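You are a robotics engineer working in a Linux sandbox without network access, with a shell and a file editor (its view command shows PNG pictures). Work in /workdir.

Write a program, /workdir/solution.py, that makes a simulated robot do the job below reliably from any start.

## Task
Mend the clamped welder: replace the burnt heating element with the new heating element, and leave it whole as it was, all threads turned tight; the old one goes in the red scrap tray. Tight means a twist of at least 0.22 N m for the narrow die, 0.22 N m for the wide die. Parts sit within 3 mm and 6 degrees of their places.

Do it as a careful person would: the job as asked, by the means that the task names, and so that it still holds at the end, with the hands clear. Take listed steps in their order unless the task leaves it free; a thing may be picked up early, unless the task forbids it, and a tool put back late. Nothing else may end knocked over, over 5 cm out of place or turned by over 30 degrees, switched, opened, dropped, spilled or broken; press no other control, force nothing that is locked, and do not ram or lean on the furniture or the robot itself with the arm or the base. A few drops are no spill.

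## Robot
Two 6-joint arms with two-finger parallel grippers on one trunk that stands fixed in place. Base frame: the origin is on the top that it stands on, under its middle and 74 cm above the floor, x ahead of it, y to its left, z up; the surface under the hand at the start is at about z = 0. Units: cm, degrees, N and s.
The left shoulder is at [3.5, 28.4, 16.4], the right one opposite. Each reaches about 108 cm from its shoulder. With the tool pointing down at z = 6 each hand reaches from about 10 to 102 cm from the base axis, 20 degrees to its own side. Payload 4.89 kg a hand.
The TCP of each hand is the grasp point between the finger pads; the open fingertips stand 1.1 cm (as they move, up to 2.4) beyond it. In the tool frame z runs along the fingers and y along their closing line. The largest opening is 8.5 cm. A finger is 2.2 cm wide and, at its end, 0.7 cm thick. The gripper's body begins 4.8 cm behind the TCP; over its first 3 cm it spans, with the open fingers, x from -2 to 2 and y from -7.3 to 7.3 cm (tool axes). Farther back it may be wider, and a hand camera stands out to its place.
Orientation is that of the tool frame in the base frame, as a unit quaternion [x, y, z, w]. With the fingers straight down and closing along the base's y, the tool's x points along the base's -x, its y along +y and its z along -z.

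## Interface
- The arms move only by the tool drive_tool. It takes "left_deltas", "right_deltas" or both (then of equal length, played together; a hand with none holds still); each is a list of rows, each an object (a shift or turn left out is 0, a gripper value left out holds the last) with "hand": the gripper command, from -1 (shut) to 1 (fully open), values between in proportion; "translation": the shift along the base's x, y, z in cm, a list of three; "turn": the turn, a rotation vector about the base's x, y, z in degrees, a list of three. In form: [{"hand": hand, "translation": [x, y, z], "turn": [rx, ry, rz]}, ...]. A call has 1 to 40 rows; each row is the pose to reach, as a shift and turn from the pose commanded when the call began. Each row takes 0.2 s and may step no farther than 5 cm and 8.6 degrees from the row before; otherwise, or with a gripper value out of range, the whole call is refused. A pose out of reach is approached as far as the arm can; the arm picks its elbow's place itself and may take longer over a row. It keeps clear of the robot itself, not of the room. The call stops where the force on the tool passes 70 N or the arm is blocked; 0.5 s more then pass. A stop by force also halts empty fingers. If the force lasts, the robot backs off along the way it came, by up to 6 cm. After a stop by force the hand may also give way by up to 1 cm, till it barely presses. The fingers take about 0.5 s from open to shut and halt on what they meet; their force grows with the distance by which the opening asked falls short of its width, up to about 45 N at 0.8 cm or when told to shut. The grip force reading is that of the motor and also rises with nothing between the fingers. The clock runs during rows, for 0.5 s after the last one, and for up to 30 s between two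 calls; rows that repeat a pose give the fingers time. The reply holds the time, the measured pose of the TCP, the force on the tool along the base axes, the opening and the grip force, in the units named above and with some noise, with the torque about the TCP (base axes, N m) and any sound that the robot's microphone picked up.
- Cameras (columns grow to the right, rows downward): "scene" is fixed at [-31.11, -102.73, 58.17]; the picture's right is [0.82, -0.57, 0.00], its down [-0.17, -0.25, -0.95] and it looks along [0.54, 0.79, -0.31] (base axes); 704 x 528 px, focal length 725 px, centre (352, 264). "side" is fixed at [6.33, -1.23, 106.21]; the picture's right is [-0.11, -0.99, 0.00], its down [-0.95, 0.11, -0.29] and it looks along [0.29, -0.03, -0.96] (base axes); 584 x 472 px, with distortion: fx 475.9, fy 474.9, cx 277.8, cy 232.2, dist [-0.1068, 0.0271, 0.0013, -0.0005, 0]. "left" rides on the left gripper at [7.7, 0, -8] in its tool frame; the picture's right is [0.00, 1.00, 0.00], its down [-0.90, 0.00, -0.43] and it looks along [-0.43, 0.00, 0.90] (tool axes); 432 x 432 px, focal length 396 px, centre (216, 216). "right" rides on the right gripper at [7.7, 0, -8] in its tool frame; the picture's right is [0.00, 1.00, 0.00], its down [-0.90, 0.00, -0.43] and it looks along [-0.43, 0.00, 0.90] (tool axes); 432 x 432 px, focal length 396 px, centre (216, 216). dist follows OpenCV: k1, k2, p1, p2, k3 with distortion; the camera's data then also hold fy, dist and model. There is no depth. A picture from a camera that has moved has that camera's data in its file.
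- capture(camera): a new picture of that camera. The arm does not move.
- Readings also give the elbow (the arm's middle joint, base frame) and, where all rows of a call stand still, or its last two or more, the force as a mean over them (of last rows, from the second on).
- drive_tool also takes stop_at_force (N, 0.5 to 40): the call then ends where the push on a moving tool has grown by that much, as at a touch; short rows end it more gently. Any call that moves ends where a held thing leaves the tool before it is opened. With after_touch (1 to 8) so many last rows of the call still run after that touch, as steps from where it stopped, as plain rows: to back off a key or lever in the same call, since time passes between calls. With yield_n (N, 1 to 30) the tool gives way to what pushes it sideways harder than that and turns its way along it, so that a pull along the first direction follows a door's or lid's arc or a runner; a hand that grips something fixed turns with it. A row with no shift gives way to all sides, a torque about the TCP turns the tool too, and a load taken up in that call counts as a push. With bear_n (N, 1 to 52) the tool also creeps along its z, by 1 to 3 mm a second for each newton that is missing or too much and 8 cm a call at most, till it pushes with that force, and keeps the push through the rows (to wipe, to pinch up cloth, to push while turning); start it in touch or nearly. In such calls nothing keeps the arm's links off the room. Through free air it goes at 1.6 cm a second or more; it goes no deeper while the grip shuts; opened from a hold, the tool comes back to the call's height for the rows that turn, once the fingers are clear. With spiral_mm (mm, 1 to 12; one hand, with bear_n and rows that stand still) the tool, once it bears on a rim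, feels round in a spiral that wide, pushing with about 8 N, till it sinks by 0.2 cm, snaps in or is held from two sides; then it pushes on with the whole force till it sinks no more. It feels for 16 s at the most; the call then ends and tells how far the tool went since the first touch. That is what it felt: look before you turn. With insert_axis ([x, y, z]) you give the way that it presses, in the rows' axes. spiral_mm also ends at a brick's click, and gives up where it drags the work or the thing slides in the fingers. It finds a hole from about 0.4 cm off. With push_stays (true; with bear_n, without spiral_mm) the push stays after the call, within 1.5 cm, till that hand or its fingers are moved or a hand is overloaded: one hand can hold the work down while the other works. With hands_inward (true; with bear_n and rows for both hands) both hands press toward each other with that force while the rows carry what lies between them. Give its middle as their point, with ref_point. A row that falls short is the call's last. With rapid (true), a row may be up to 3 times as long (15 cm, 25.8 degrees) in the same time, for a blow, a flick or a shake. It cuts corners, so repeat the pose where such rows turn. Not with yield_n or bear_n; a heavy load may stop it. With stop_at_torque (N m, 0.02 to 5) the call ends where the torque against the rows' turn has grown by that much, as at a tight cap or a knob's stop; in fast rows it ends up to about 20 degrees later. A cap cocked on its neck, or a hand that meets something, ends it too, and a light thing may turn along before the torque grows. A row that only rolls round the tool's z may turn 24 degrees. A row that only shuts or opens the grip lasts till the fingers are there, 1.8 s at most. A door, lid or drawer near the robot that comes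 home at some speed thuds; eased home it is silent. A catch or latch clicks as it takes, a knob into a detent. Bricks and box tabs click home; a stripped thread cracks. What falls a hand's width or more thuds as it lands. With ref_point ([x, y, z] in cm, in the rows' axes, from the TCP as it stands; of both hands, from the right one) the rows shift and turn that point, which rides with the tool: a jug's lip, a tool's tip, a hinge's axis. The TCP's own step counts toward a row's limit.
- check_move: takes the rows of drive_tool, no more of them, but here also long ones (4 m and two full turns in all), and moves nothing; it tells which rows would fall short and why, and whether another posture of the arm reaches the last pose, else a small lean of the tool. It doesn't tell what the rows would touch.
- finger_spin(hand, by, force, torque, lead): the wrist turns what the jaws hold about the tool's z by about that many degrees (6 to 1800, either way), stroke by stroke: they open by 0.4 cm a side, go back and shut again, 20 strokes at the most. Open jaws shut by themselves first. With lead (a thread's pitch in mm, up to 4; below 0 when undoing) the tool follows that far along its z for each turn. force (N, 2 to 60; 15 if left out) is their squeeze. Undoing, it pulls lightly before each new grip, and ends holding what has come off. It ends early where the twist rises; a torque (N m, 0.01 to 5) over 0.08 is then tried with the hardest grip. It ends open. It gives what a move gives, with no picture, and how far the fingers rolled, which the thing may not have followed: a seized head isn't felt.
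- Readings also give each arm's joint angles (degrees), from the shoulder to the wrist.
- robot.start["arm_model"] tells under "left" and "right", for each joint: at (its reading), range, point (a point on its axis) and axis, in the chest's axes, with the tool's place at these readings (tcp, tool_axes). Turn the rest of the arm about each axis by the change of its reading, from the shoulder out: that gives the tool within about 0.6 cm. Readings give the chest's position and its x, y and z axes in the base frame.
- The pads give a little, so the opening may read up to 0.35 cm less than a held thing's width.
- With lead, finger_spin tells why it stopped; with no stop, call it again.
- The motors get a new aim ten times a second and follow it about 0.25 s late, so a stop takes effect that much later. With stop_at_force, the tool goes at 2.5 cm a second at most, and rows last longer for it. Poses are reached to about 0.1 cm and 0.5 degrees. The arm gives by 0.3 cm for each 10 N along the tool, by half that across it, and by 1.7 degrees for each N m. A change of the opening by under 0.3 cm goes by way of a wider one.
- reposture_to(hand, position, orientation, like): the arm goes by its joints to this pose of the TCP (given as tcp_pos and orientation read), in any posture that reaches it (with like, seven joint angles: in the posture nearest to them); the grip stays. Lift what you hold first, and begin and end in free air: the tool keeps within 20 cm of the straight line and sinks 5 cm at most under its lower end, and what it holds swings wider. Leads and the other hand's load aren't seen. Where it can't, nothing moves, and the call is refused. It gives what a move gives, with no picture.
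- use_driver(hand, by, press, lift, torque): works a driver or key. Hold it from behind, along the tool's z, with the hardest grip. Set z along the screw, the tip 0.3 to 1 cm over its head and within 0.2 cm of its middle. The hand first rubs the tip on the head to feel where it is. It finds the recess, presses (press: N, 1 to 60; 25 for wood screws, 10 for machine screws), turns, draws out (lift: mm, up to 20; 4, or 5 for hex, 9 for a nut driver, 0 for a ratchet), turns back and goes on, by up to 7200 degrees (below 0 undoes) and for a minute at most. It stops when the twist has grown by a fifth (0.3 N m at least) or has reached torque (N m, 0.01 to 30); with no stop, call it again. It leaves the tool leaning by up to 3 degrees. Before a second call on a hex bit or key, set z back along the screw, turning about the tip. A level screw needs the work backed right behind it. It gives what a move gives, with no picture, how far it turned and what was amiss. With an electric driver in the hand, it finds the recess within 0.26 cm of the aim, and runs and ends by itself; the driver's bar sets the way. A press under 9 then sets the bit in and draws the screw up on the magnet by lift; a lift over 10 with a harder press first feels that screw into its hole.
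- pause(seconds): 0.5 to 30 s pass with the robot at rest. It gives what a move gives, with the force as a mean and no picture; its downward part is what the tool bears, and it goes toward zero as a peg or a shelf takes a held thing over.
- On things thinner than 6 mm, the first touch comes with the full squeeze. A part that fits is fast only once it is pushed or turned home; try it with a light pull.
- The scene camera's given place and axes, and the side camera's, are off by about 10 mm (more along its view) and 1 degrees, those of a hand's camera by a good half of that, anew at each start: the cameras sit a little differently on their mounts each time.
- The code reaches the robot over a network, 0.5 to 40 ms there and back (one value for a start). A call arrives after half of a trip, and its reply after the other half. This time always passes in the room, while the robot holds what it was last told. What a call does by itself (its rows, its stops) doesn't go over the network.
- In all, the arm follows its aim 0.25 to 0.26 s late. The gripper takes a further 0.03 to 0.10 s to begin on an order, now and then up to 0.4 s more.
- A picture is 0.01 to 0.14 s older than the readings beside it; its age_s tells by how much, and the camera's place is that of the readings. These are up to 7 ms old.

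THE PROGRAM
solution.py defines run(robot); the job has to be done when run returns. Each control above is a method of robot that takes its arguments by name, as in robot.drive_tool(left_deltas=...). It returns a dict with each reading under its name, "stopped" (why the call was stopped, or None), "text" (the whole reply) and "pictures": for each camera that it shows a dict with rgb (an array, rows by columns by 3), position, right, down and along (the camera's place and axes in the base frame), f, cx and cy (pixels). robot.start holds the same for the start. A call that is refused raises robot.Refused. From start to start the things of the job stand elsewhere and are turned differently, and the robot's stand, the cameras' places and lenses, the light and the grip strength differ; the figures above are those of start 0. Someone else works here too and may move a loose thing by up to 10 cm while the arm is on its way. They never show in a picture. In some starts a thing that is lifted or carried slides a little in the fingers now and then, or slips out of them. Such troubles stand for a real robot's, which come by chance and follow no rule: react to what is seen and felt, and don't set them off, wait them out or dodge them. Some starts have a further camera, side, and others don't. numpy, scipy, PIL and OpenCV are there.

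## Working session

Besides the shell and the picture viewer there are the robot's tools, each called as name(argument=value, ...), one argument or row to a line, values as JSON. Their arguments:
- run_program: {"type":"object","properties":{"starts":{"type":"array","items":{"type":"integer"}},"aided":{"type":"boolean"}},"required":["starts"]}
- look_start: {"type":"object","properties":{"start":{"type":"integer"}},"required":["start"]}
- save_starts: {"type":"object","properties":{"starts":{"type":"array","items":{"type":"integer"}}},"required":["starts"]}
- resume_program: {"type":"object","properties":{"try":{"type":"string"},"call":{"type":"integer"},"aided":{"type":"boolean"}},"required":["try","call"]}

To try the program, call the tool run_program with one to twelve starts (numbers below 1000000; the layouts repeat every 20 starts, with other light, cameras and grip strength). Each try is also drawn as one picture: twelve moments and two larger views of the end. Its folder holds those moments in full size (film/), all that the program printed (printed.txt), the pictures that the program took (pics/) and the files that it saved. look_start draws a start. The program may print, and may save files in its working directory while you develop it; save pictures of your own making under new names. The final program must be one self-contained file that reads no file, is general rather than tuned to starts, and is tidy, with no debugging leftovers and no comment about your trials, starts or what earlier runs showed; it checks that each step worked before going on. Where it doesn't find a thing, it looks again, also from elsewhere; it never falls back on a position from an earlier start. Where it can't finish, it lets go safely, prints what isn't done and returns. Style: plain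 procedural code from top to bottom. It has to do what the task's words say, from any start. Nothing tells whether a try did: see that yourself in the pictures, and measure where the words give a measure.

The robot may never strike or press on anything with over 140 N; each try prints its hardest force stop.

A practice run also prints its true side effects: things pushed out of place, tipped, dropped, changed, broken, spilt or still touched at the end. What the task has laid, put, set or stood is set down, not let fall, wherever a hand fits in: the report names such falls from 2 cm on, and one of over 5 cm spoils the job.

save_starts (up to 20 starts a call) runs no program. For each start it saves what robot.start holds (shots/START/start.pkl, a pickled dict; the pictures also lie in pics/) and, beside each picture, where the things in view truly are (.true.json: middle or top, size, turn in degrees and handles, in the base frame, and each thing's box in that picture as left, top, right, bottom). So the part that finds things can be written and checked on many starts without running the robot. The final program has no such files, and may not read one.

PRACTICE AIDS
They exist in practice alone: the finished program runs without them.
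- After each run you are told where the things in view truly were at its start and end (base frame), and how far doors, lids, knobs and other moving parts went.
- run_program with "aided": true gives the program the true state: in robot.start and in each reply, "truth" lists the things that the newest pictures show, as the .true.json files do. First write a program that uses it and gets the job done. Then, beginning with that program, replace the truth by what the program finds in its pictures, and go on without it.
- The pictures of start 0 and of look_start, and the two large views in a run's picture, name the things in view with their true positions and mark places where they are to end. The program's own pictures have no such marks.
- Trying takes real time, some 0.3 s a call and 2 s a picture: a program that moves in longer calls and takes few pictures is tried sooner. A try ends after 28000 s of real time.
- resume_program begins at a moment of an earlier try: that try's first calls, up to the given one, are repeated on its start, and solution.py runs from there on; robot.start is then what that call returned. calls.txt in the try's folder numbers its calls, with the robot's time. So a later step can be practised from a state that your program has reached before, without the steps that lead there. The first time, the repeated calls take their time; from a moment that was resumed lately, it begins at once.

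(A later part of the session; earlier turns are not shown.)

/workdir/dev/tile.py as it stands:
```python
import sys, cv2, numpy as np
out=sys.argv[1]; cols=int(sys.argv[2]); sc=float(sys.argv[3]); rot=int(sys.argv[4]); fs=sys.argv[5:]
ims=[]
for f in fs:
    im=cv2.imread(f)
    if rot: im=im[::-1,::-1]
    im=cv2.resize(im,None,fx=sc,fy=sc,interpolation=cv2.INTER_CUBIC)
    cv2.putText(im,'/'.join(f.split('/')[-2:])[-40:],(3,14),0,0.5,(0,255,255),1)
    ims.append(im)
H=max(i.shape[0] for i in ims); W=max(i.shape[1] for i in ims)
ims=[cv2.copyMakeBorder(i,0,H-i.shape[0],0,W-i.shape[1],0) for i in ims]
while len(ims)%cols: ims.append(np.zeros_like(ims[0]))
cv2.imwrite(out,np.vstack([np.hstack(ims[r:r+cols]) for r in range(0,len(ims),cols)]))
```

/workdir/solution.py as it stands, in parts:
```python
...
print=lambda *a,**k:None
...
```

run_program(
  starts=[30,31,32,33,34,35,36,37,38,39],
  aided=true,
)

```text
start 30: the program ran to its end; ended at 41 s after 29 calls; force stops 0; side effects: none; picture: runs/016_start30/film.png
truly, at the start (base frame, cm): new heating element middle [43.9, 27.1, 2.0], turned -64.0 degrees; upper half plate middle [38.2, 2.0, 4.8], turned -90.0 degrees; terminal guard middle [38.2, -9.1, 4.4], turned -90.0 degrees; narrow die middle [38.2, 6.0, 6.9], turned -90.0 degrees; wide die middle [38.2, -2.0, 7.2], turned -90.0 degrees; burnt heating element middle [38.2, -0.3, 4.7], turned -90.0 degrees; red scrap tray top [28.7, 26.5, 0.4], turned -90.0 degrees; leaflet middle [62.4, 3.7, 13.3], turned -90.0 degrees; red scrap tray middle [28.7, 26.5, 1.1], turned -90.0 degrees
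truly, at the end (base frame, cm): new heating element middle [43.9, 27.1, 2.0], turned -64.0 degrees; upper half plate middle [38.2, 2.0, 4.8], turned -90.0 degrees; terminal guard middle [38.2, -9.1, 4.4], turned -90.0 degrees; narrow die middle [38.2, 6.0, 6.9], turned -90.0 degrees; wide die middle [38.2, -2.0, 7.2], turned -90.0 degrees; burnt heating element middle [38.2, -0.3, 4.7], turned -90.0 degrees; red scrap tray top [28.7, 26.5, 0.4], turned -90.0 degrees; red scrap tray middle [28.7, 26.5, 1.1], turned -90.0 degrees; leaflet middle [62.4, 3.7, 13.3], turned -90.0 degrees

start 31: the program ran to its end; ended at 43 s after 29 calls; force stops 0; side effects: none; picture: runs/016_start31/film.png
truly, at the start (base frame, cm): new heating element middle [45.0, 28.5, 1.7], turned -143.0 degrees; upper half plate middle [38.2, -3.0, 4.8], turned -90.0 degrees; terminal guard middle [38.2, -14.1, 4.4], turned -90.0 degrees; narrow die middle [38.2, 1.0, 6.9], turned -90.0 degrees; wide die middle [38.2, -7.0, 7.2], turned -90.0 degrees; red scrap tray top [28.7, 21.5, 0.4], turned -90.0 degrees; leaflet middle [60.1, -9.1, 13.3], turned -82.0 degrees; red scrap tray middle [28.7, 21.5, 1.1], turned -90.0 degrees
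truly, at the end (base frame, cm): new heating element middle [45.0, 28.5, 1.7], turned -143.0 degrees; upper half plate middle [38.2, -3.0, 4.8], turned -90.0 degrees; terminal guard middle [38.2, -14.1, 4.4], turned -90.0 degrees; narrow die middle [38.2, 1.0, 6.9], turned -90.0 degrees; wide die middle [38.2, -7.0, 7.2], turned -90.0 degrees; red scrap tray top [28.7, 21.5, 0.4], turned -90.0 degrees; red scrap tray middle [28.7, 21.5, 1.1], turned -90.0 degrees; leaflet middle [60.1, -9.1, 13.3], turned -82.0 degrees

start 32: the program ran to its end; ended at 41 s after 29 calls; force stops 0; side effects: none; picture: runs/016_start32/film.png
truly, at the start (base frame, cm): new heating element middle [43.6, 21.9, 2.5], turned 72.0 degrees; upper half plate middle [38.2, -3.0, 4.8], turned -90.0 degrees; terminal guard middle [38.2, -14.1, 4.4], turned -90.0 degrees; narrow die middle [38.2, 1.0, 6.9], turned -90.0 degrees; wide die middle [38.2, -7.0, 7.2], turned -90.0 degrees; red scrap tray top [28.7, 21.5, 0.4], turned -90.0 degrees; leaflet middle [61.9, 5.2, 13.3], turned -93.0 degrees; red scrap tray middle [28.7, 21.5, 1.1], turned -90.0 degrees
truly, at the end (base frame, cm): new heating element middle [43.6, 21.9, 2.5], turned 72.0 degrees; upper half plate middle [38.2, -3.0, 4.8], turned -90.0 degrees; terminal guard middle [38.2, -14.1, 4.4], turned -90.0 degrees; narrow die middle [38.2, 1.0, 6.9], turned -90.0 degrees; wide die middle [38.2, -7.0, 7.2], turned -90.0 degrees; red scrap tray top [28.7, 21.5, 0.4], turned -90.0 degrees; red scrap tray middle [28.7, 21.5, 1.1], turned -90.0 degrees; leaflet middle [61.9, 5.2, 13.3], turned -93.0 degrees

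start 33: the program ran to its end; ended at 42 s after 29 calls; force stops 0; side effects: none; picture: runs/016_start33/film.png
truly, at the start (base frame, cm): new heating element middle [46.8, 21.7, 0.9], turned -97.0 degrees; upper half plate middle [38.2, 7.0, 4.8], turned -90.0 degrees; terminal guard middle [38.2, -4.1, 4.4], turned -90.0 degrees; narrow die middle [38.2, 11.0, 6.9], turned -90.0 degrees; wide die middle [38.2, 3.0, 7.2], turned -90.0 degrees; red scrap tray top [28.7, 31.5, 0.4], turned -90.0 degrees; leaflet middle [62.3, 5.8, 13.3], turned -91.0 degrees; red scrap tray middle [28.7, 31.5, 1.1], turned -90.0 degrees
truly, at the end (base frame, cm): new heating element middle [46.8, 21.7, 0.9], turned -97.0 degrees; upper half plate middle [38.2, 7.0, 4.8], turned -90.0 degrees; terminal guard middle [38.2, -4.1, 4.4], turned -90.0 degrees; narrow die middle [38.2, 11.0, 6.9], turned -90.0 degrees; wide die middle [38.2, 3.0, 7.2], turned -90.0 degrees; red scrap tray top [28.7, 31.5, 0.4], turned -90.0 degrees; leaflet middle [62.3, 5.8, 13.3], turned -91.0 degrees; red scrap tray middle [28.7, 31.5, 1.1], turned -90.0 degrees

start 34: the program ran to its end; ended at 42 s after 29 calls; force stops 0; side effects: none; picture: runs/016_start34/film.png
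truly, at the start (base frame, cm): new heating element middle [42.1, 13.8, 2.0], turned -103.0 degrees; upper half plate middle [38.2, -3.0, 4.8], turned -90.0 degrees; terminal guard middle [38.2, -14.1, 4.4], turned -90.0 degrees; narrow die middle [38.2, 1.0, 6.9], turned -90.0 degrees; wide die middle [38.2, -7.0, 7.2], turned -90.0 degrees; red scrap tray top [28.7, 21.5, 0.4], turned -90.0 degrees; leaflet middle [59.9, 2.9, 13.3], turned -95.0 degrees; red scrap tray middle [28.7, 21.5, 1.1], turned -90.0 degrees
truly, at the end (base frame, cm): new heating element middle [42.1, 13.8, 2.0], turned -103.0 degrees; upper half plate middle [38.2, -3.0, 4.8], turned -90.0 degrees; terminal guard middle [38.2, -14.1, 4.4], turned -90.0 degrees; narrow die middle [38.2, 1.0, 6.9], turned -90.0 degrees; wide die middle [38.2, -7.0, 7.2], turned -90.0 degrees; red scrap tray top [28.7, 21.5, 0.4], turned -90.0 degrees; leaflet middle [59.9, 2.9, 13.3], turned -95.0 degrees; red scrap tray middle [28.7, 21.5, 1.1], turned -90.0 degrees

start 35: the program ran to its end; ended at 42 s after 29 calls; force stops 0; side effects: none; picture: runs/016_start35/film.png
truly, at the start (base frame, cm): new heating element middle [45.5, 12.1, 1.3], turned -99.0 degrees; upper half plate middle [38.2, -3.0, 4.8], turned -90.0 degrees; terminal guard middle [38.2, -14.1, 4.4], turned -90.0 degrees; narrow die middle [38.2, 1.0, 6.9], turned -90.0 degrees; wide die middle [38.2, -7.0, 7.2], turned -90.0 degrees; red scrap tray top [28.7, 21.5, 0.4], turned -90.0 degrees; leaflet middle [62.5, -9.1, 13.3], turned -89.0 degrees; red scrap tray middle [28.7, 21.5, 1.1], turned -90.0 degrees
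truly, at the end (base frame, cm): new heating element middle [45.5, 12.1, 1.3], turned -99.0 degrees; upper half plate middle [38.2, -3.0, 4.8], turned -90.0 degrees; terminal guard middle [38.2, -14.1, 4.4], turned -90.0 degrees; narrow die middle [38.2, 1.0, 6.9], turned -90.0 degrees; wide die middle [38.2, -7.0, 7.2], turned -90.0 degrees; red scrap tray top [28.7, 21.5, 0.4], turned -90.0 degrees; red scrap tray middle [28.7, 21.5, 1.1], turned -90.0 degrees; leaflet middle [62.5, -9.1, 13.3], turned -89.0 degrees

start 36: the program ran to its end; ended at 43 s after 29 calls; force stops 0; side effects: none; picture: runs/016_start36/film.png
truly, at the start (base frame, cm): new heating element middle [47.5, 30.8, 0.9], turned 87.0 degrees; upper half plate middle [38.2, 2.0, 4.8], turned -90.0 degrees; terminal guard middle [38.2, -9.1, 4.4], turned -90.0 degrees; narrow die middle [38.2, 6.0, 6.9], turned -90.0 degrees; wide die middle [38.2, -2.0, 7.2], turned -90.0 degrees; red scrap tray top [28.7, 26.5, 0.4], turned -90.0 degrees; leaflet middle [63.1, 3.0, 13.3], turned -90.0 degrees; red scrap tray middle [28.7, 26.5, 1.1], turned -90.0 degrees
truly, at the end (base frame, cm): new heating element middle [47.5, 30.8, 0.9], turned 87.0 degrees; upper half plate middle [38.2, 2.0, 4.8], turned -90.0 degrees; terminal guard middle [38.2, -9.1, 4.4], turned -90.0 degrees; narrow die middle [38.2, 6.0, 6.9], turned -90.0 degrees; wide die middle [38.2, -2.0, 7.2], turned -90.0 degrees; red scrap tray top [28.7, 26.5, 0.4], turned -90.0 degrees; red scrap tray middle [28.7, 26.5, 1.1], turned -90.0 degrees; leaflet middle [63.1, 3.0, 13.3], turned -90.0 degrees

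start 37: the program ran to its end; ended at 41 s after 29 calls; force stops 0; side effects: none; picture: runs/016_start37/film.png
truly, at the start (base frame, cm): new heating element middle [43.9, 27.1, 2.4], turned 70.0 degrees; upper half plate middle [38.2, 2.0, 4.8], turned -90.0 degrees; terminal guard middle [38.2, -9.1, 4.4], turned -90.0 degrees; narrow die middle [38.2, 6.0, 6.9], turned -90.0 degrees; wide die middle [38.2, -2.0, 7.2], turned -90.0 degrees; burnt heating element middle [38.2, -0.3, 4.7], turned -90.0 degrees; red scrap tray top [28.7, 26.5, 0.4], turned -90.0 degrees; leaflet middle [62.3, 4.3, 13.3], turned -90.0 degrees; red scrap tray middle [28.7, 26.5, 1.1], turned -90.0 degrees
truly, at the end (base frame, cm): new heating element middle [43.9, 27.1, 2.4], turned 70.0 degrees; upper half plate middle [38.2, 2.0, 4.8], turned -90.0 degrees; terminal guard middle [38.2, -9.1, 4.4], turned -90.0 degrees; narrow die middle [38.2, 6.0, 6.9], turned -90.0 degrees; wide die middle [38.2, -2.0, 7.2], turned -90.0 degrees; burnt heating element middle [38.2, -0.3, 4.7], turned -90.0 degrees; red scrap tray top [28.7, 26.5, 0.4], turned -90.0 degrees; red scrap tray middle [28.7, 26.5, 1.1], turned -90.0 degrees; leaflet middle [62.3, 4.3, 13.3], turned -90.0 degrees

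start 38: the program ran to its end; ended at 41 s after 29 calls; force stops 0; side effects: none; picture: runs/016_start38/film.png
truly, at the start (base frame, cm): new heating element middle [40.7, 21.7, 2.5], turned -90.0 degrees; upper half plate middle [38.2, -3.0, 4.8], turned -90.0 degrees; terminal guard middle [38.2, -14.1, 4.4], turned -90.0 degrees; narrow die middle [38.2, 1.0, 6.9], turned -90.0 degrees; wide die middle [38.2, -7.0, 7.2], turned -90.0 degrees; red scrap tray top [28.7, 21.5, 0.4], turned -90.0 degrees; leaflet middle [57.0, 1.6, 13.3], turned -88.0 degrees; red scrap tray middle [28.7, 21.5, 1.1], turned -90.0 degrees
truly, at the end (base frame, cm): new heating element middle [40.7, 21.7, 2.5], turned -90.0 degrees; upper half plate middle [38.2, -3.0, 4.8], turned -90.0 degrees; terminal guard middle [38.2, -14.1, 4.4], turned -90.0 degrees; narrow die middle [38.2, 1.0, 6.9], turned -90.0 degrees; wide die middle [38.2, -7.0, 7.2], turned -90.0 degrees; red scrap tray middle [28.7, 21.5, 1.1], turned -90.0 degrees; leaflet middle [57.0, 1.6, 13.3], turned -88.0 degrees

start 39: the program ran to its end; ended at 43 s after 29 calls; force stops 0; side effects: none; picture: runs/016_start39/film.png
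truly, at the start (base frame, cm): new heating element middle [44.6, 31.1, 1.7], turned -115.0 degrees; upper half plate middle [38.2, -3.0, 4.8], turned -90.0 degrees; terminal guard middle [38.2, -14.1, 4.4], turned -90.0 degrees; narrow die middle [38.2, 1.0, 6.9], turned -90.0 degrees; wide die middle [38.2, -7.0, 7.2], turned -90.0 degrees; red scrap tray top [28.7, 21.5, 0.4], turned -90.0 degrees; leaflet middle [58.1, -4.6, 13.3], turned -90.0 degrees
truly, at the end (base frame, cm): new heating element middle [44.6, 31.1, 1.7], turned -115.0 degrees; upper half plate middle [38.2, -3.0, 4.8], turned -90.0 degrees; terminal guard middle [38.2, -14.1, 4.4], turned -90.0 degrees; narrow die middle [38.2, 1.0, 6.9], turned -90.0 degrees; wide die middle [38.2, -7.0, 7.2], turned -90.0 degrees; red scrap tray top [28.7, 21.5, 0.4], turned -90.0 degrees; red scrap tray middle [28.7, 21.5, 1.1], turned -90.0 degrees; leaflet middle [58.1, -4.6, 13.3], turned -90.0 degrees
```

```bash
cd /workdir; python3 dev/tile.py dev/v1.png 5 0.85 1 runs/01[56]_start*/n0.png; python3 -c "
import pickle,glob
print({(p['f'],p['cx'],p['rgb'].shape,str(p.get('dist'))) for p in [pickle.load(open(f,'rb')) for f in glob.glob('runs/01[56]*/n0.pkl')]})"
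```

```text
{(395.7, 216.0, (432, 432, 3), 'None')}
```

View /workdir/dev/v1.png

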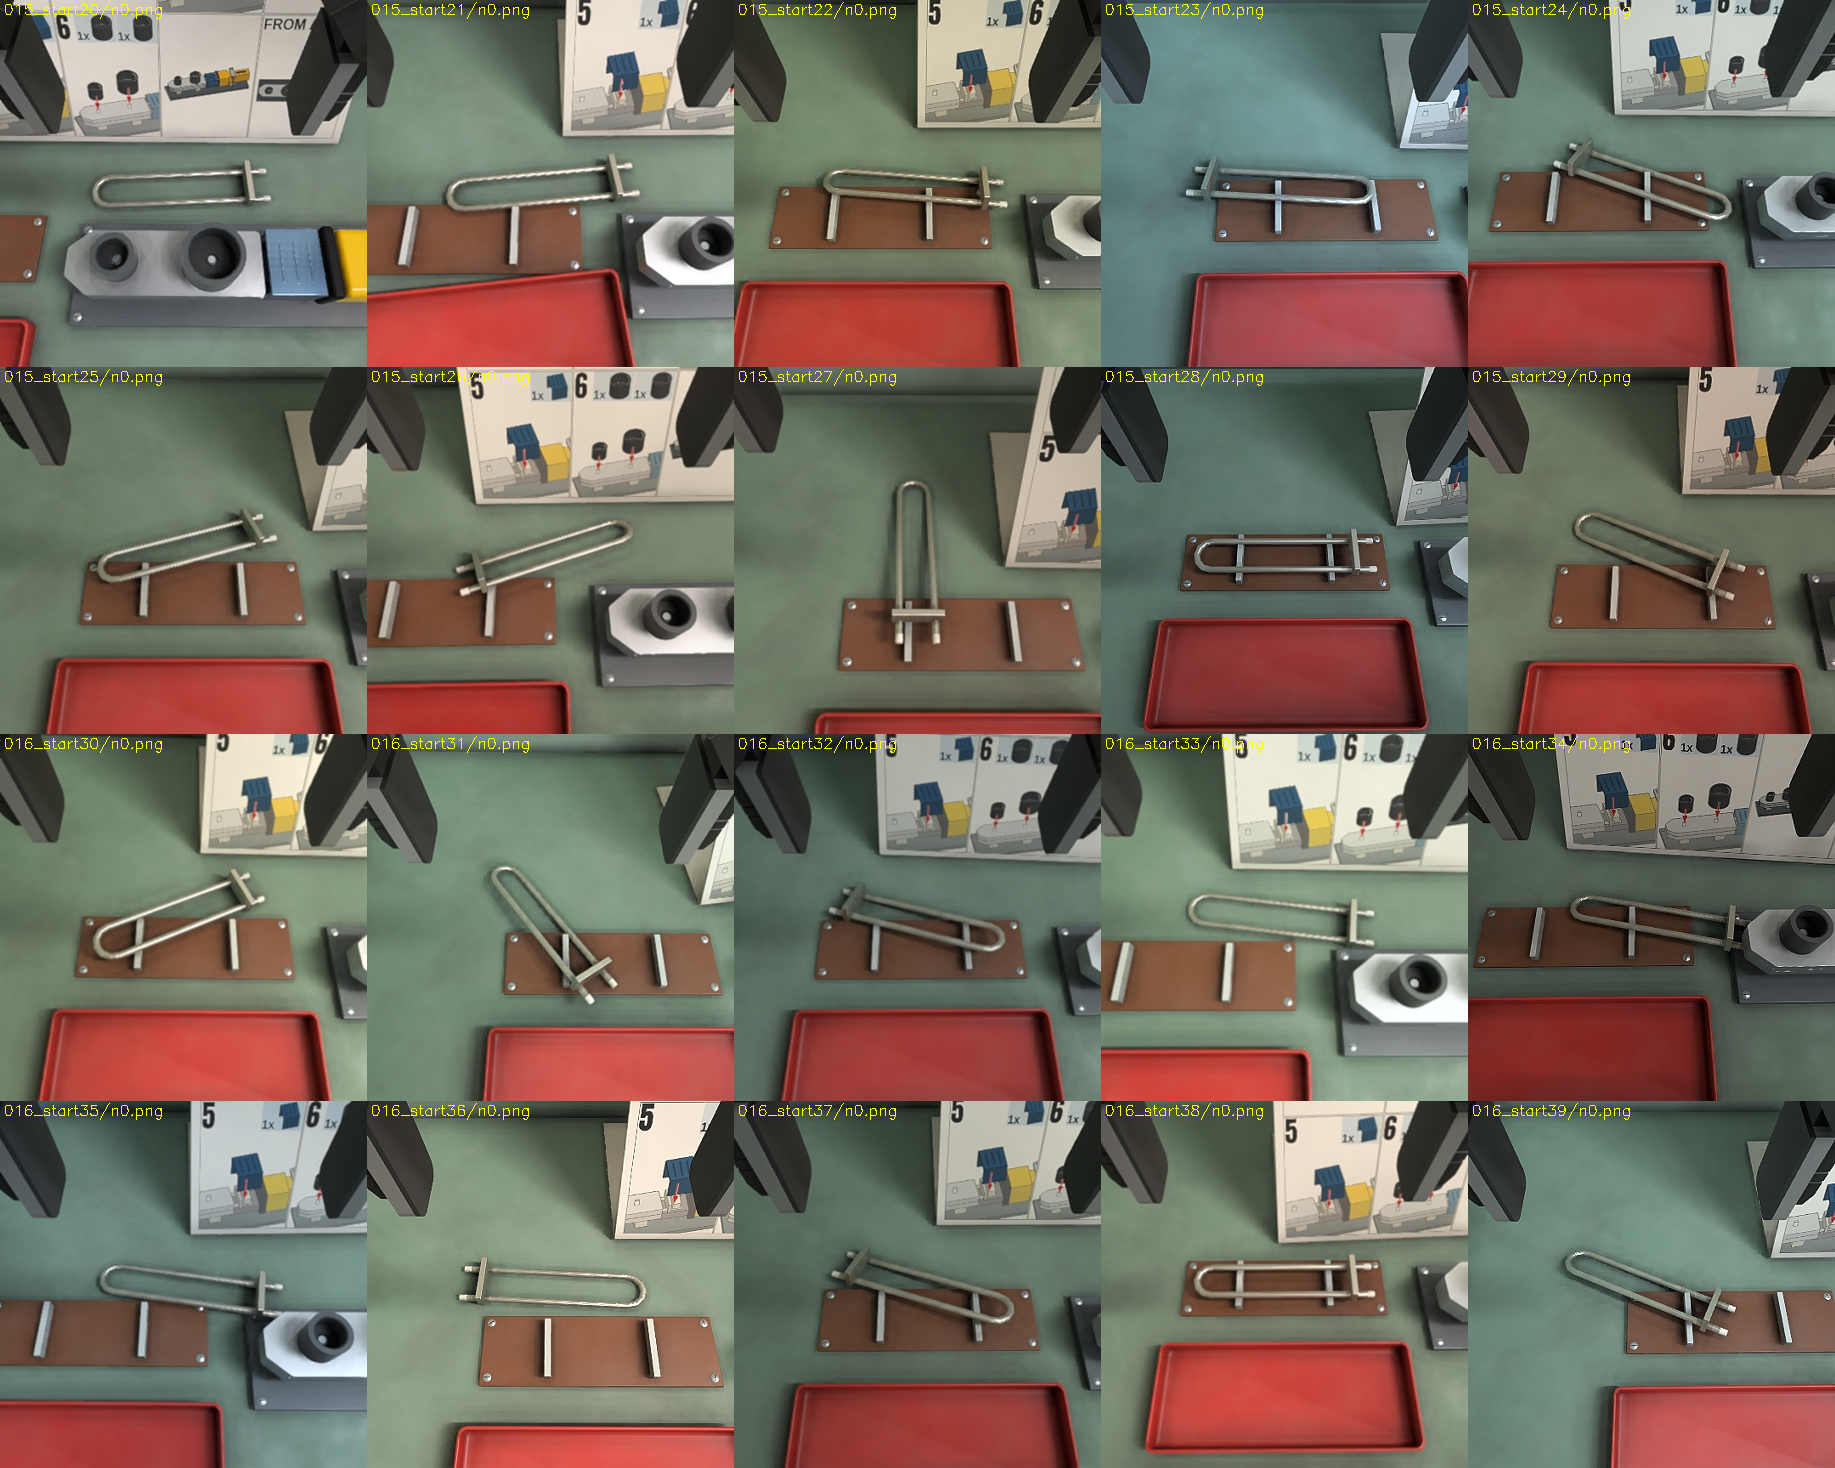

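```bash
cd /workdir; ls; cat dev/lib.py; ls dev runs; cat dev/tile.py
```

```text
dev
pics
runs
shots
solution.py
start0
import numpy as np, cv2, pickle, math
from scipy.spatial.transform import Rotation as Rot
S={}; np.set_printoptions(precision=2,suppress=True,linewidth=200)
DOWN=np.array([[-1.,0,0],[0,1,0],[0,0,-1]])
def Rz(a): return Rot.from_euler('z',a,degrees=True).as_matrix()
def Ry(a): return Rot.from_euler('y',a,degrees=True).as_matrix()
def Rx(a): return Rot.from_euler('x',a,degrees=True).as_matrix()
def init(robot):
    S['robot']=robot; S['r']=dict(robot.start); S['n']=0
    S['cmd']={h:pose(h) for h in('left','right')}
def note(r):
    S['r'].update({k:v for k,v in r.items() if k!='pictures'}); return r
def pose(h):
    r=S['r']; return np.array(r[h+'_tcp_pos'],float), Rot.from_quat(r[h+'_orientation']).as_matrix()
def show(h,tag=''):
    r=S['r']; p,R=pose(h)
    e=Rot.from_matrix(R@DOWN.T).as_rotvec(degrees=True)
    print(f"{tag:14s} t={r['clock']:.1f} p={p} e={p-S['cmd'][h][0]} rv={np.round(e,1)} F={r[h+'_ft_force']} T={r[h+'_wrist_torque']} gap={r[h+'_finger_gap']} gf={r[h+'_finger_force']} stop={str(r.get('stopped'))[:30]}")
def drive(h,rows,**kw):
    r=note(S['robot'].drive_tool(**{h+'_deltas':rows},**kw))
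    p0,R0=S['cmd'][h]
    if r['stopped'] or 'bear_n' in kw or 'yield_n' in kw: S['cmd'][h]=pose(h)
    else:
        w=rows[-1]; S['cmd'][h]=(p0+np.array(w.get('translation',[0,0,0])),Rot.from_rotvec(w.get('turn',[0,0,0]),degrees=True).as_matrix()@R0)
    return r
def move(h,p=None,R=None,hand=None,step=4.0,rstep=8.0,hold=0,**kw):
    p0,R0=S['cmd'][h]
    p=p0 if p is None else np.array(p,float); R=R0 if R is None else R
    d=p-p0; rv=Rot.from_matrix(R@R0.T).as_rotvec(degrees=True)
    n=max(1,int(math.ceil(max(np.linalg.norm(d)/step,np.linalg.norm(rv)/rstep))))
    rows=[{'translation':list(d*(i+1)/n),'turn':list(rv*(i+1)/n)} for i in range(n)]
    rows+= [dict(rows[-1]) for _ in range(hold)]
    if hand is not None:
        for r in rows: r['hand']=hand
    if len(rows)>40:
        r=drive(h,rows[:36],**kw)
        if r['stopped']: return r
        return move(h,p,R,hand,step,rstep,hold,**kw)
    return drive(h,rows,**kw)
def grip(h,gap):
    v=max(-1,min(1,gap/8.5*2-1))
    return note(S['robot'].drive_tool(**{h+'_deltas':[{'hand':v}]}))
def snap(cam,name):
    r=note(S['robot'].capture(camera=cam)); p=r['pictures'][cam]
    p=dict(p); p['truth']=r.get('truth'); 
    for h in('left','right'): p[h]=pose(h)
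    pickle.dump(p,open(f'{name}.pkl','wb'))
    cv2.imwrite(f'{name}.png',np.asarray(p['rgb'])[:,:,::-1]); return p
CAMP=np.array([7.7,0,-8]); CAMA=np.array([-0.4315,0,0.9021])
def look(h,target,dist,R,name):
    p=np.array(target)-R@CAMA*dist-R@CAMP
    move(h,p,R); show(h,name); return snap(h,name)
def truth(name):
    for t in S['r'].get('truth') or []:
        if t['name']==name and 'centre' in t: return t
def spin(h,**kw):
    r=note(S['robot'].finger_spin(hand=h,**kw)); print('SPIN',kw,[l for l in r['text'].split('\n') if not l.startswith(('right_','left_','chest'))]); show(h,'spin'); return r
def tool(yaw): return Rz(yaw)@DOWN

def tr(*names):
    for n in names:
        t=truth(n); print('   T',n,t and (t['centre'],t['yaw'],t['tilt'],t['foot_top_z'],t['size']))
def extra(r): return [l for l in r['text'].split('\n') if not l.startswith(('right_','left_','chest','clock','left joints'))]
def roll(h,deg,dz=0,step=24,**kw):
    n=int(math.ceil(abs(deg)/step))
    rows=[{'turn':[0,0,deg*(i+1)/n]} for i in range(n)]
    if dz:
        for i,r in enumerate(rows): r['translation']=[0,0,dz*(i+1)/n]
    return drive(h,rows,**kw)
def rel(h,d,n=1,hold=0,**kw):
    rows=[{'translation':list(np.array(d,float)*(i+1)/n)} for i in range(n)]
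    rows+=[dict(rows[-1]) for _ in range(hold)]
    return drive(h,rows,**kw)
def ext(g): return float(np.interp(g,[0,2,3.5,5.05,5.63,7.05,8.53],[2.4,2.41,2.29,2.09,1.97,1.62,1.06]))
def hv(g): return max(-1,min(1,g/4.25-1))
def yawof(h):
    return S['r'][h+'_joint angles'][6]-S['r'][h+'_joint angles'][0]
def exact(h,p,R=None,tol=0.04,n=6):
    p=np.array(p,float); R=S['cmd'][h][1] if R is None else R
    move(h,p,R,hold=1)
    for i in range(n):
        d=p-pose(h)[0]; rv=Rot.from_matrix(R@pose(h)[1].T).as_rotvec(degrees=True)
        if np.abs(d[:2]).max()<tol and abs(d[2])<0.15 and np.abs(rv).max()<0.3: break
        row={'translation':list(d*0.85),'turn':list(rv*(np.abs(rv)>0.2))}
        drive(h,[row,row]); S['cmd'][h]=(p,R)
def put(h,name,xy,z,gap,R=None,up=14):
    p,_=S['cmd'][h]
    move(h,[*xy,p[2]],R); move(h,[*xy,z+0.8],hold=1); show(h,'over')
    move(h,[*xy,z-1],step=0.1,stop_at_force=3); show(h,'down'); tr(name)
    grip(h,gap); move(h,[*xy,up]); tr(name)
dev:
e1.py
e10.py
e11.py
e12.py
e13.py
e14.py
e2.py
e3.py
e4.py
e5.py
e6.py
e7.py
e8.py
e9.py
lib.py
m_scene0.png
m_scene1.png
m_side0.png
m_side1.png
mont.py
tab.py
tile.py
v1.png
v2.png
v3.png
v4.png

runs:
002_start0
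003_start0
004_start0
005_start0
006_start0
007_start0
008_start0
009_start0
010_start0
011_start0
012_start0
013_start0
014_start0
015_start20
015_start21
015_start22
015_start23
015_start24
015_start25
015_start26
015_start27
015_start28
015_start29
016_start30
016_start31
016_start32
016_start33
016_start34
016_start35
016_start36
016_start37
016_start38
016_start39
import sys, cv2, numpy as np
out=sys.argv[1]; cols=int(sys.argv[2]); sc=float(sys.argv[3]); rot=int(sys.argv[4]); fs=sys.argv[5:]
ims=[]
for f in fs:
    im=cv2.imread(f)
    if rot: im=im[::-1,::-1]
    im=cv2.resize(im,None,fx=sc,fy=sc,interpolation=cv2.INTER_CUBIC)
    cv2.putText(im,'/'.join(f.split('/')[-2:])[-40:],(3,14),0,0.5,(0,255,255),1)
    ims.append(im)
H=max(i.shape[0] for i in ims); W=max(i.shape[1] for i in ims)
ims=[cv2.copyMakeBorder(i,0,H-i.shape[0],0,W-i.shape[1],0) for i in ims]
while len(ims)%cols: ims.append(np.zeros_like(ims[0]))
cv2.imwrite(out,np.vstack([np.hstack(ims[r:r+cols]) for r in range(0,len(ims),cols)]))
```

```bash
cd /workdir; cat solution.py | sed -n '/^def run/,$p'; ls runs/015_start20 runs/015_start20/pics | head -60; cat shots/0/pics/000_scene.true.json | head -c 3500
```

```text
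def run(robot):
    init(robot)
    h='left'
    p=pose('right')[0]
    move('right',[p[0]-3,p[1],42]); move('right',[55,-45,42])
    p=pose(h)[0]; move(h,[p[0]-3,p[1],40])
    V=Ry(25.5)@DOWN
    look(h,[35,24,0],50,V,'s0')
    look(h,[35,-2,0],50,V,'s1')
    w=np.array(truth('upper half plate')['centre']); w[2]=5
    look(h,w+[0,-2,0],26,tool(0),'c0')
    look(h,w+[0,-2,0],24,Ry(25.5)@DOWN,'c1')
    look(h,w+[0,-3,0],24,tool(-90),'c2')
    look(h,w+[0,-3,0],26,Rz(-160)@Ry(15)@DOWN,'c3')
    move(h,R=tool(-30))
    look(h,w+[0,-1,0],26,tool(90),'c4')
    t=truth('new heating element'); c=np.array(t['centre'])
    look(h,c,36,tool(0),'n0')
    look(h,c,34,tool(-90),'n1')
    move(h,R=tool(0))
    look(h,c,34,tool(90),'n2')
    move(h,R=tool(0))
    a=np.radians(t['yaw']); yaw=t['yaw'] if t['yaw']<140 else t['yaw']-360
    move(h,R=tool(yaw/2))
    look(h,c+5*np.array([np.cos(a),np.sin(a),0]),21,tool(yaw),'n3')
    print(S['r']['text'][-300:])
runs/015_start20:
c0.pkl
c0.png
c1.pkl
c1.png
c2.pkl
c2.png
c3.pkl
c3.png
c4.pkl
c4.png
calls.txt
film
film.png
n0.pkl
n0.png
n1.pkl
n1.png
n2.pkl
n2.png
n3.pkl
n3.png
pics
printed.txt
s0.pkl
s0.png
s1.pkl
s1.png
solution.py

runs/015_start20/pics:
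000_left.json
000_left.png
000_right.json
000_right.png
000_scene.json
000_scene.png
000_side.json
000_side.png
006_left.json
006_left.png
008_left.json
008_left.png
010_left.json
010_left.png
013_left.json
013_left.png
015_left.json
015_left.png
018_left.json
018_left.png
022_left.json
022_left.png
024_left.json
024_left.png
027_left.json
027_left.png
031_left.json
031_left.png
036_left.json
{"time_s": 0.0, "things": [{"name": "new heating element", "centre": [47.5, -4.2, 0.9], "size": [19.8, 4.8, 2.1], "yaw": -87.0, "tilt": 0, "foot_top_z": [-0.1, 1.9], "box": [398, 323, 456, 355]}, {"name": "upper half plate", "centre": [38.2, -3.0, 4.8], "size": [17.0, 5.6, 1.2], "yaw": -90.0, "tilt": 0, "foot_top_z": [4.2, 5.4], "box": [339, 305, 407, 348]}, {"name": "terminal guard", "centre": [38.2, -14.1, 4.4], "size": [4.6, 5.6, 3.7], "yaw": -90.0, "tilt": 0, "foot_top_z": [2.6, 6.3], "box": [387, 331, 428, 367]}, {"name": "narrow die", "centre": [38.2, 1.0, 6.9], "size": [3.5, 3.5, 2.9], "yaw": -90.0, "tilt": 0, "foot_top_z": [5.4, 8.3], "box": [350, 296, 369, 317]}, {"name": "wide die", "centre": [38.2, -7.0, 7.2], "size": [5.0, 5.0, 3.5], "yaw": -90.0, "tilt": 0, "foot_top_z": [5.4, 8.9], "box": [370, 305, 399, 335]}, {"name": "red scrap tray", "top": [28.7, 21.5, 0.4], "size": [24.0, 9.0], "yaw": -90.0}, {"name": "leaflet", "centre": [63.1, -2.0, 13.3], "size": [42.0, 19.3, 26.5], "yaw": -90.0, "tilt": 0, "foot_top_z": [0.0, 26.5], "box": [372, 169, 587, 371]}, {"name": "red scrap tray", "centre": [28.7, 21.5, 1.1], "size": [25.0, 10.0, 2.2], "yaw": -90.0, "tilt": 0, "foot_top_z": [0.0, 2.2], "box": [218, 281, 257, 317]}]}
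```

View /workdir/start0/pics/000_scene.png

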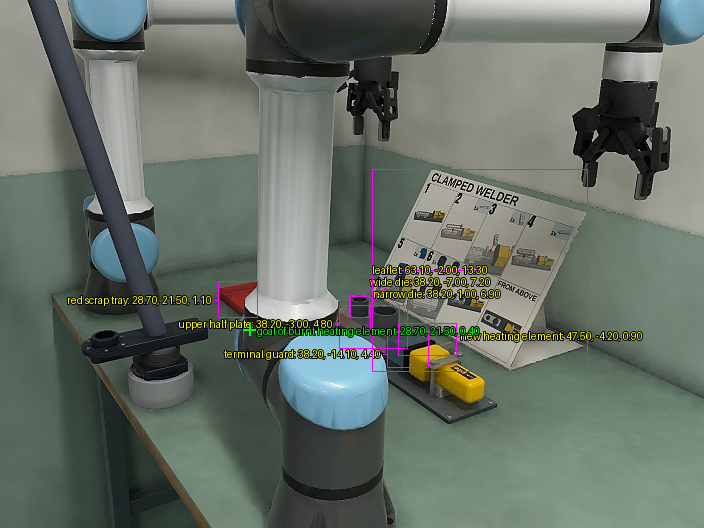

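```bash
cd /workdir; d=runs/015_start20; python3 dev/tile.py dev/v1.png 4 0.9 0 $d/s0.png $d/s1.png $d/c0.png $d/c1.png $d/c2.png $d/c3.png $d/c4.png $d/n0.png $d/n1.png $d/n2.png $d/n3.png
```

```text
(no output)
```

View /workdir/dev/v1.png

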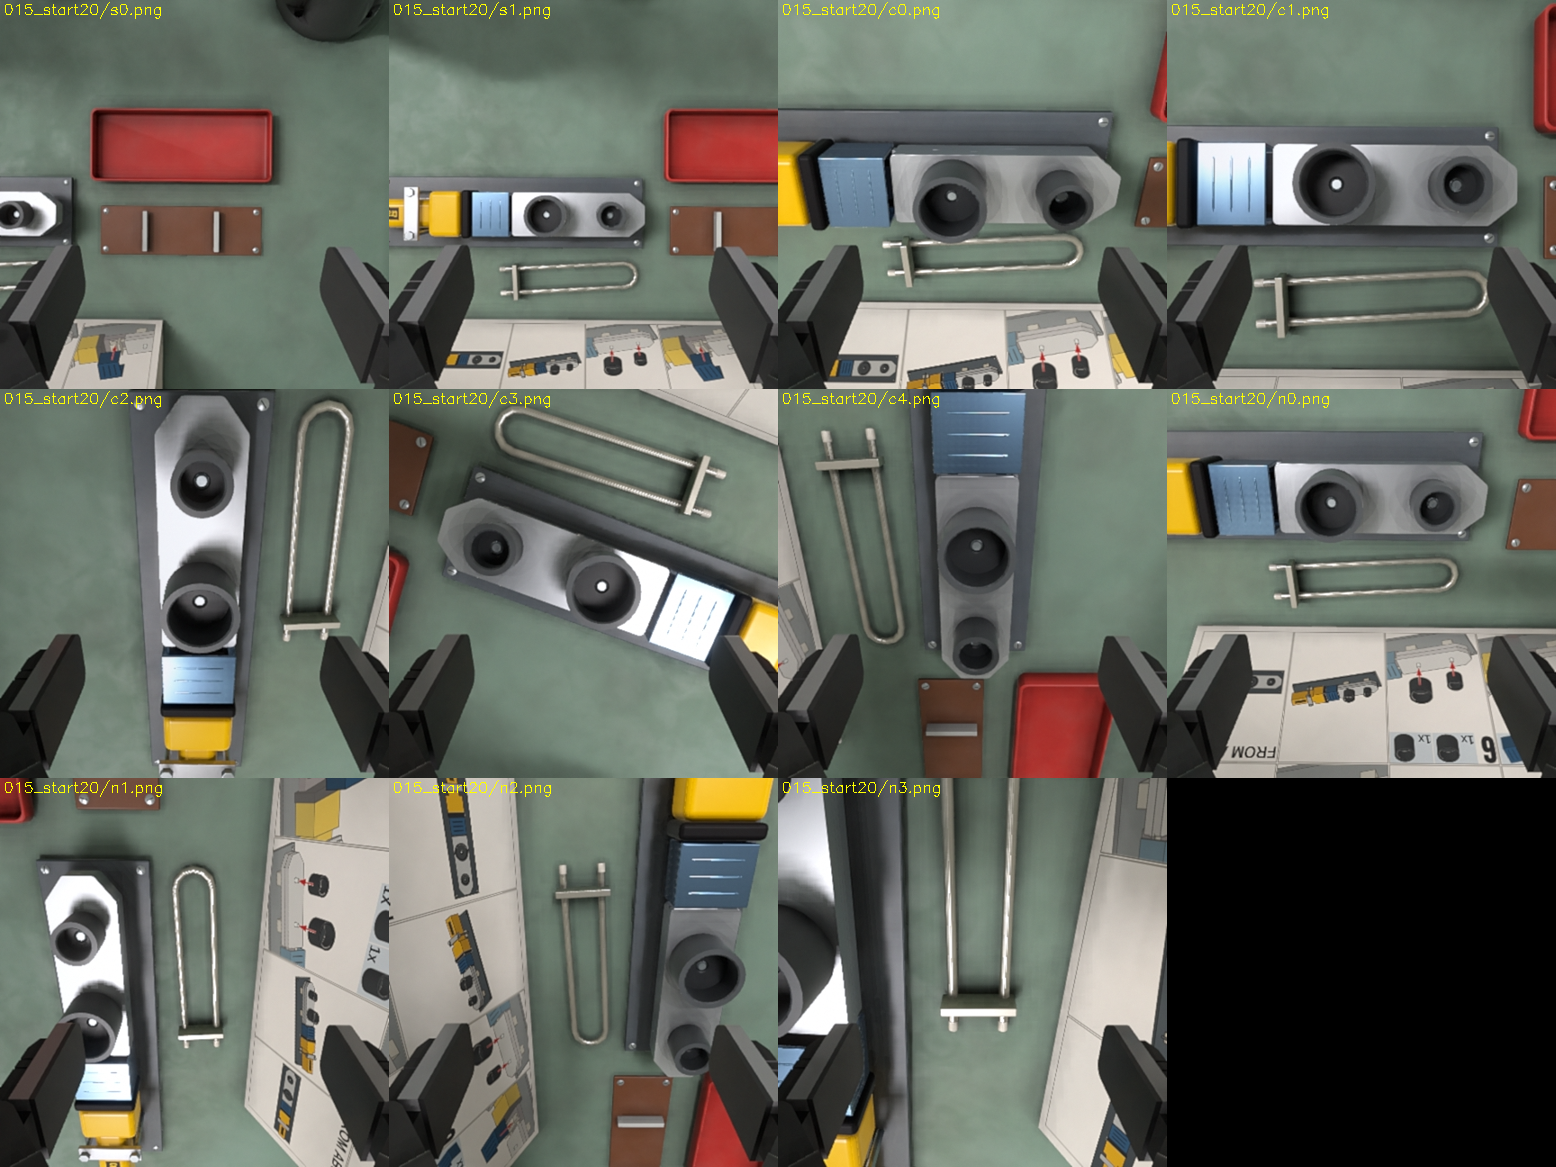

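```bash
cd /workdir; ls runs/008_start0/*.png runs/009_start0/*.png runs/010_start0/*.png runs/011_start0/*.png | xargs -n1 basename | tr '\n' ' '; python3 dev/tile.py dev/v1.png 4 0.9 0 runs/008_start0/{narr_held,wide_held,nodies,guard_held}.png runs/009_start0/{plate_pre,plate_held,bridge_pre}.png runs/010_start0/{bridge_held,burnt_pre,burnt_held,bare_top,bare_m90}.png
```

```text
film.png guard_held.png guard_pre.png narr_held.png nodies.png wide_held.png bridge_pre.png film.png noguard_obl.png noguard_top.png noplate_obl.png noplate_obl2.png noplate_top.png noplate_top2.png plate_held.png plate_pre.png bare_m90.png bare_obl.png bare_obl2.png bare_top.png bare_top2.png bridge_held.png burnt_grip.png burnt_held.png burnt_pre.png film.png nobridge_obl.png nobridge_top.png film.png new h_over.png new_held.png new_in.png new_pre.png porce_over.png termi_over.png upper_over.png 
```

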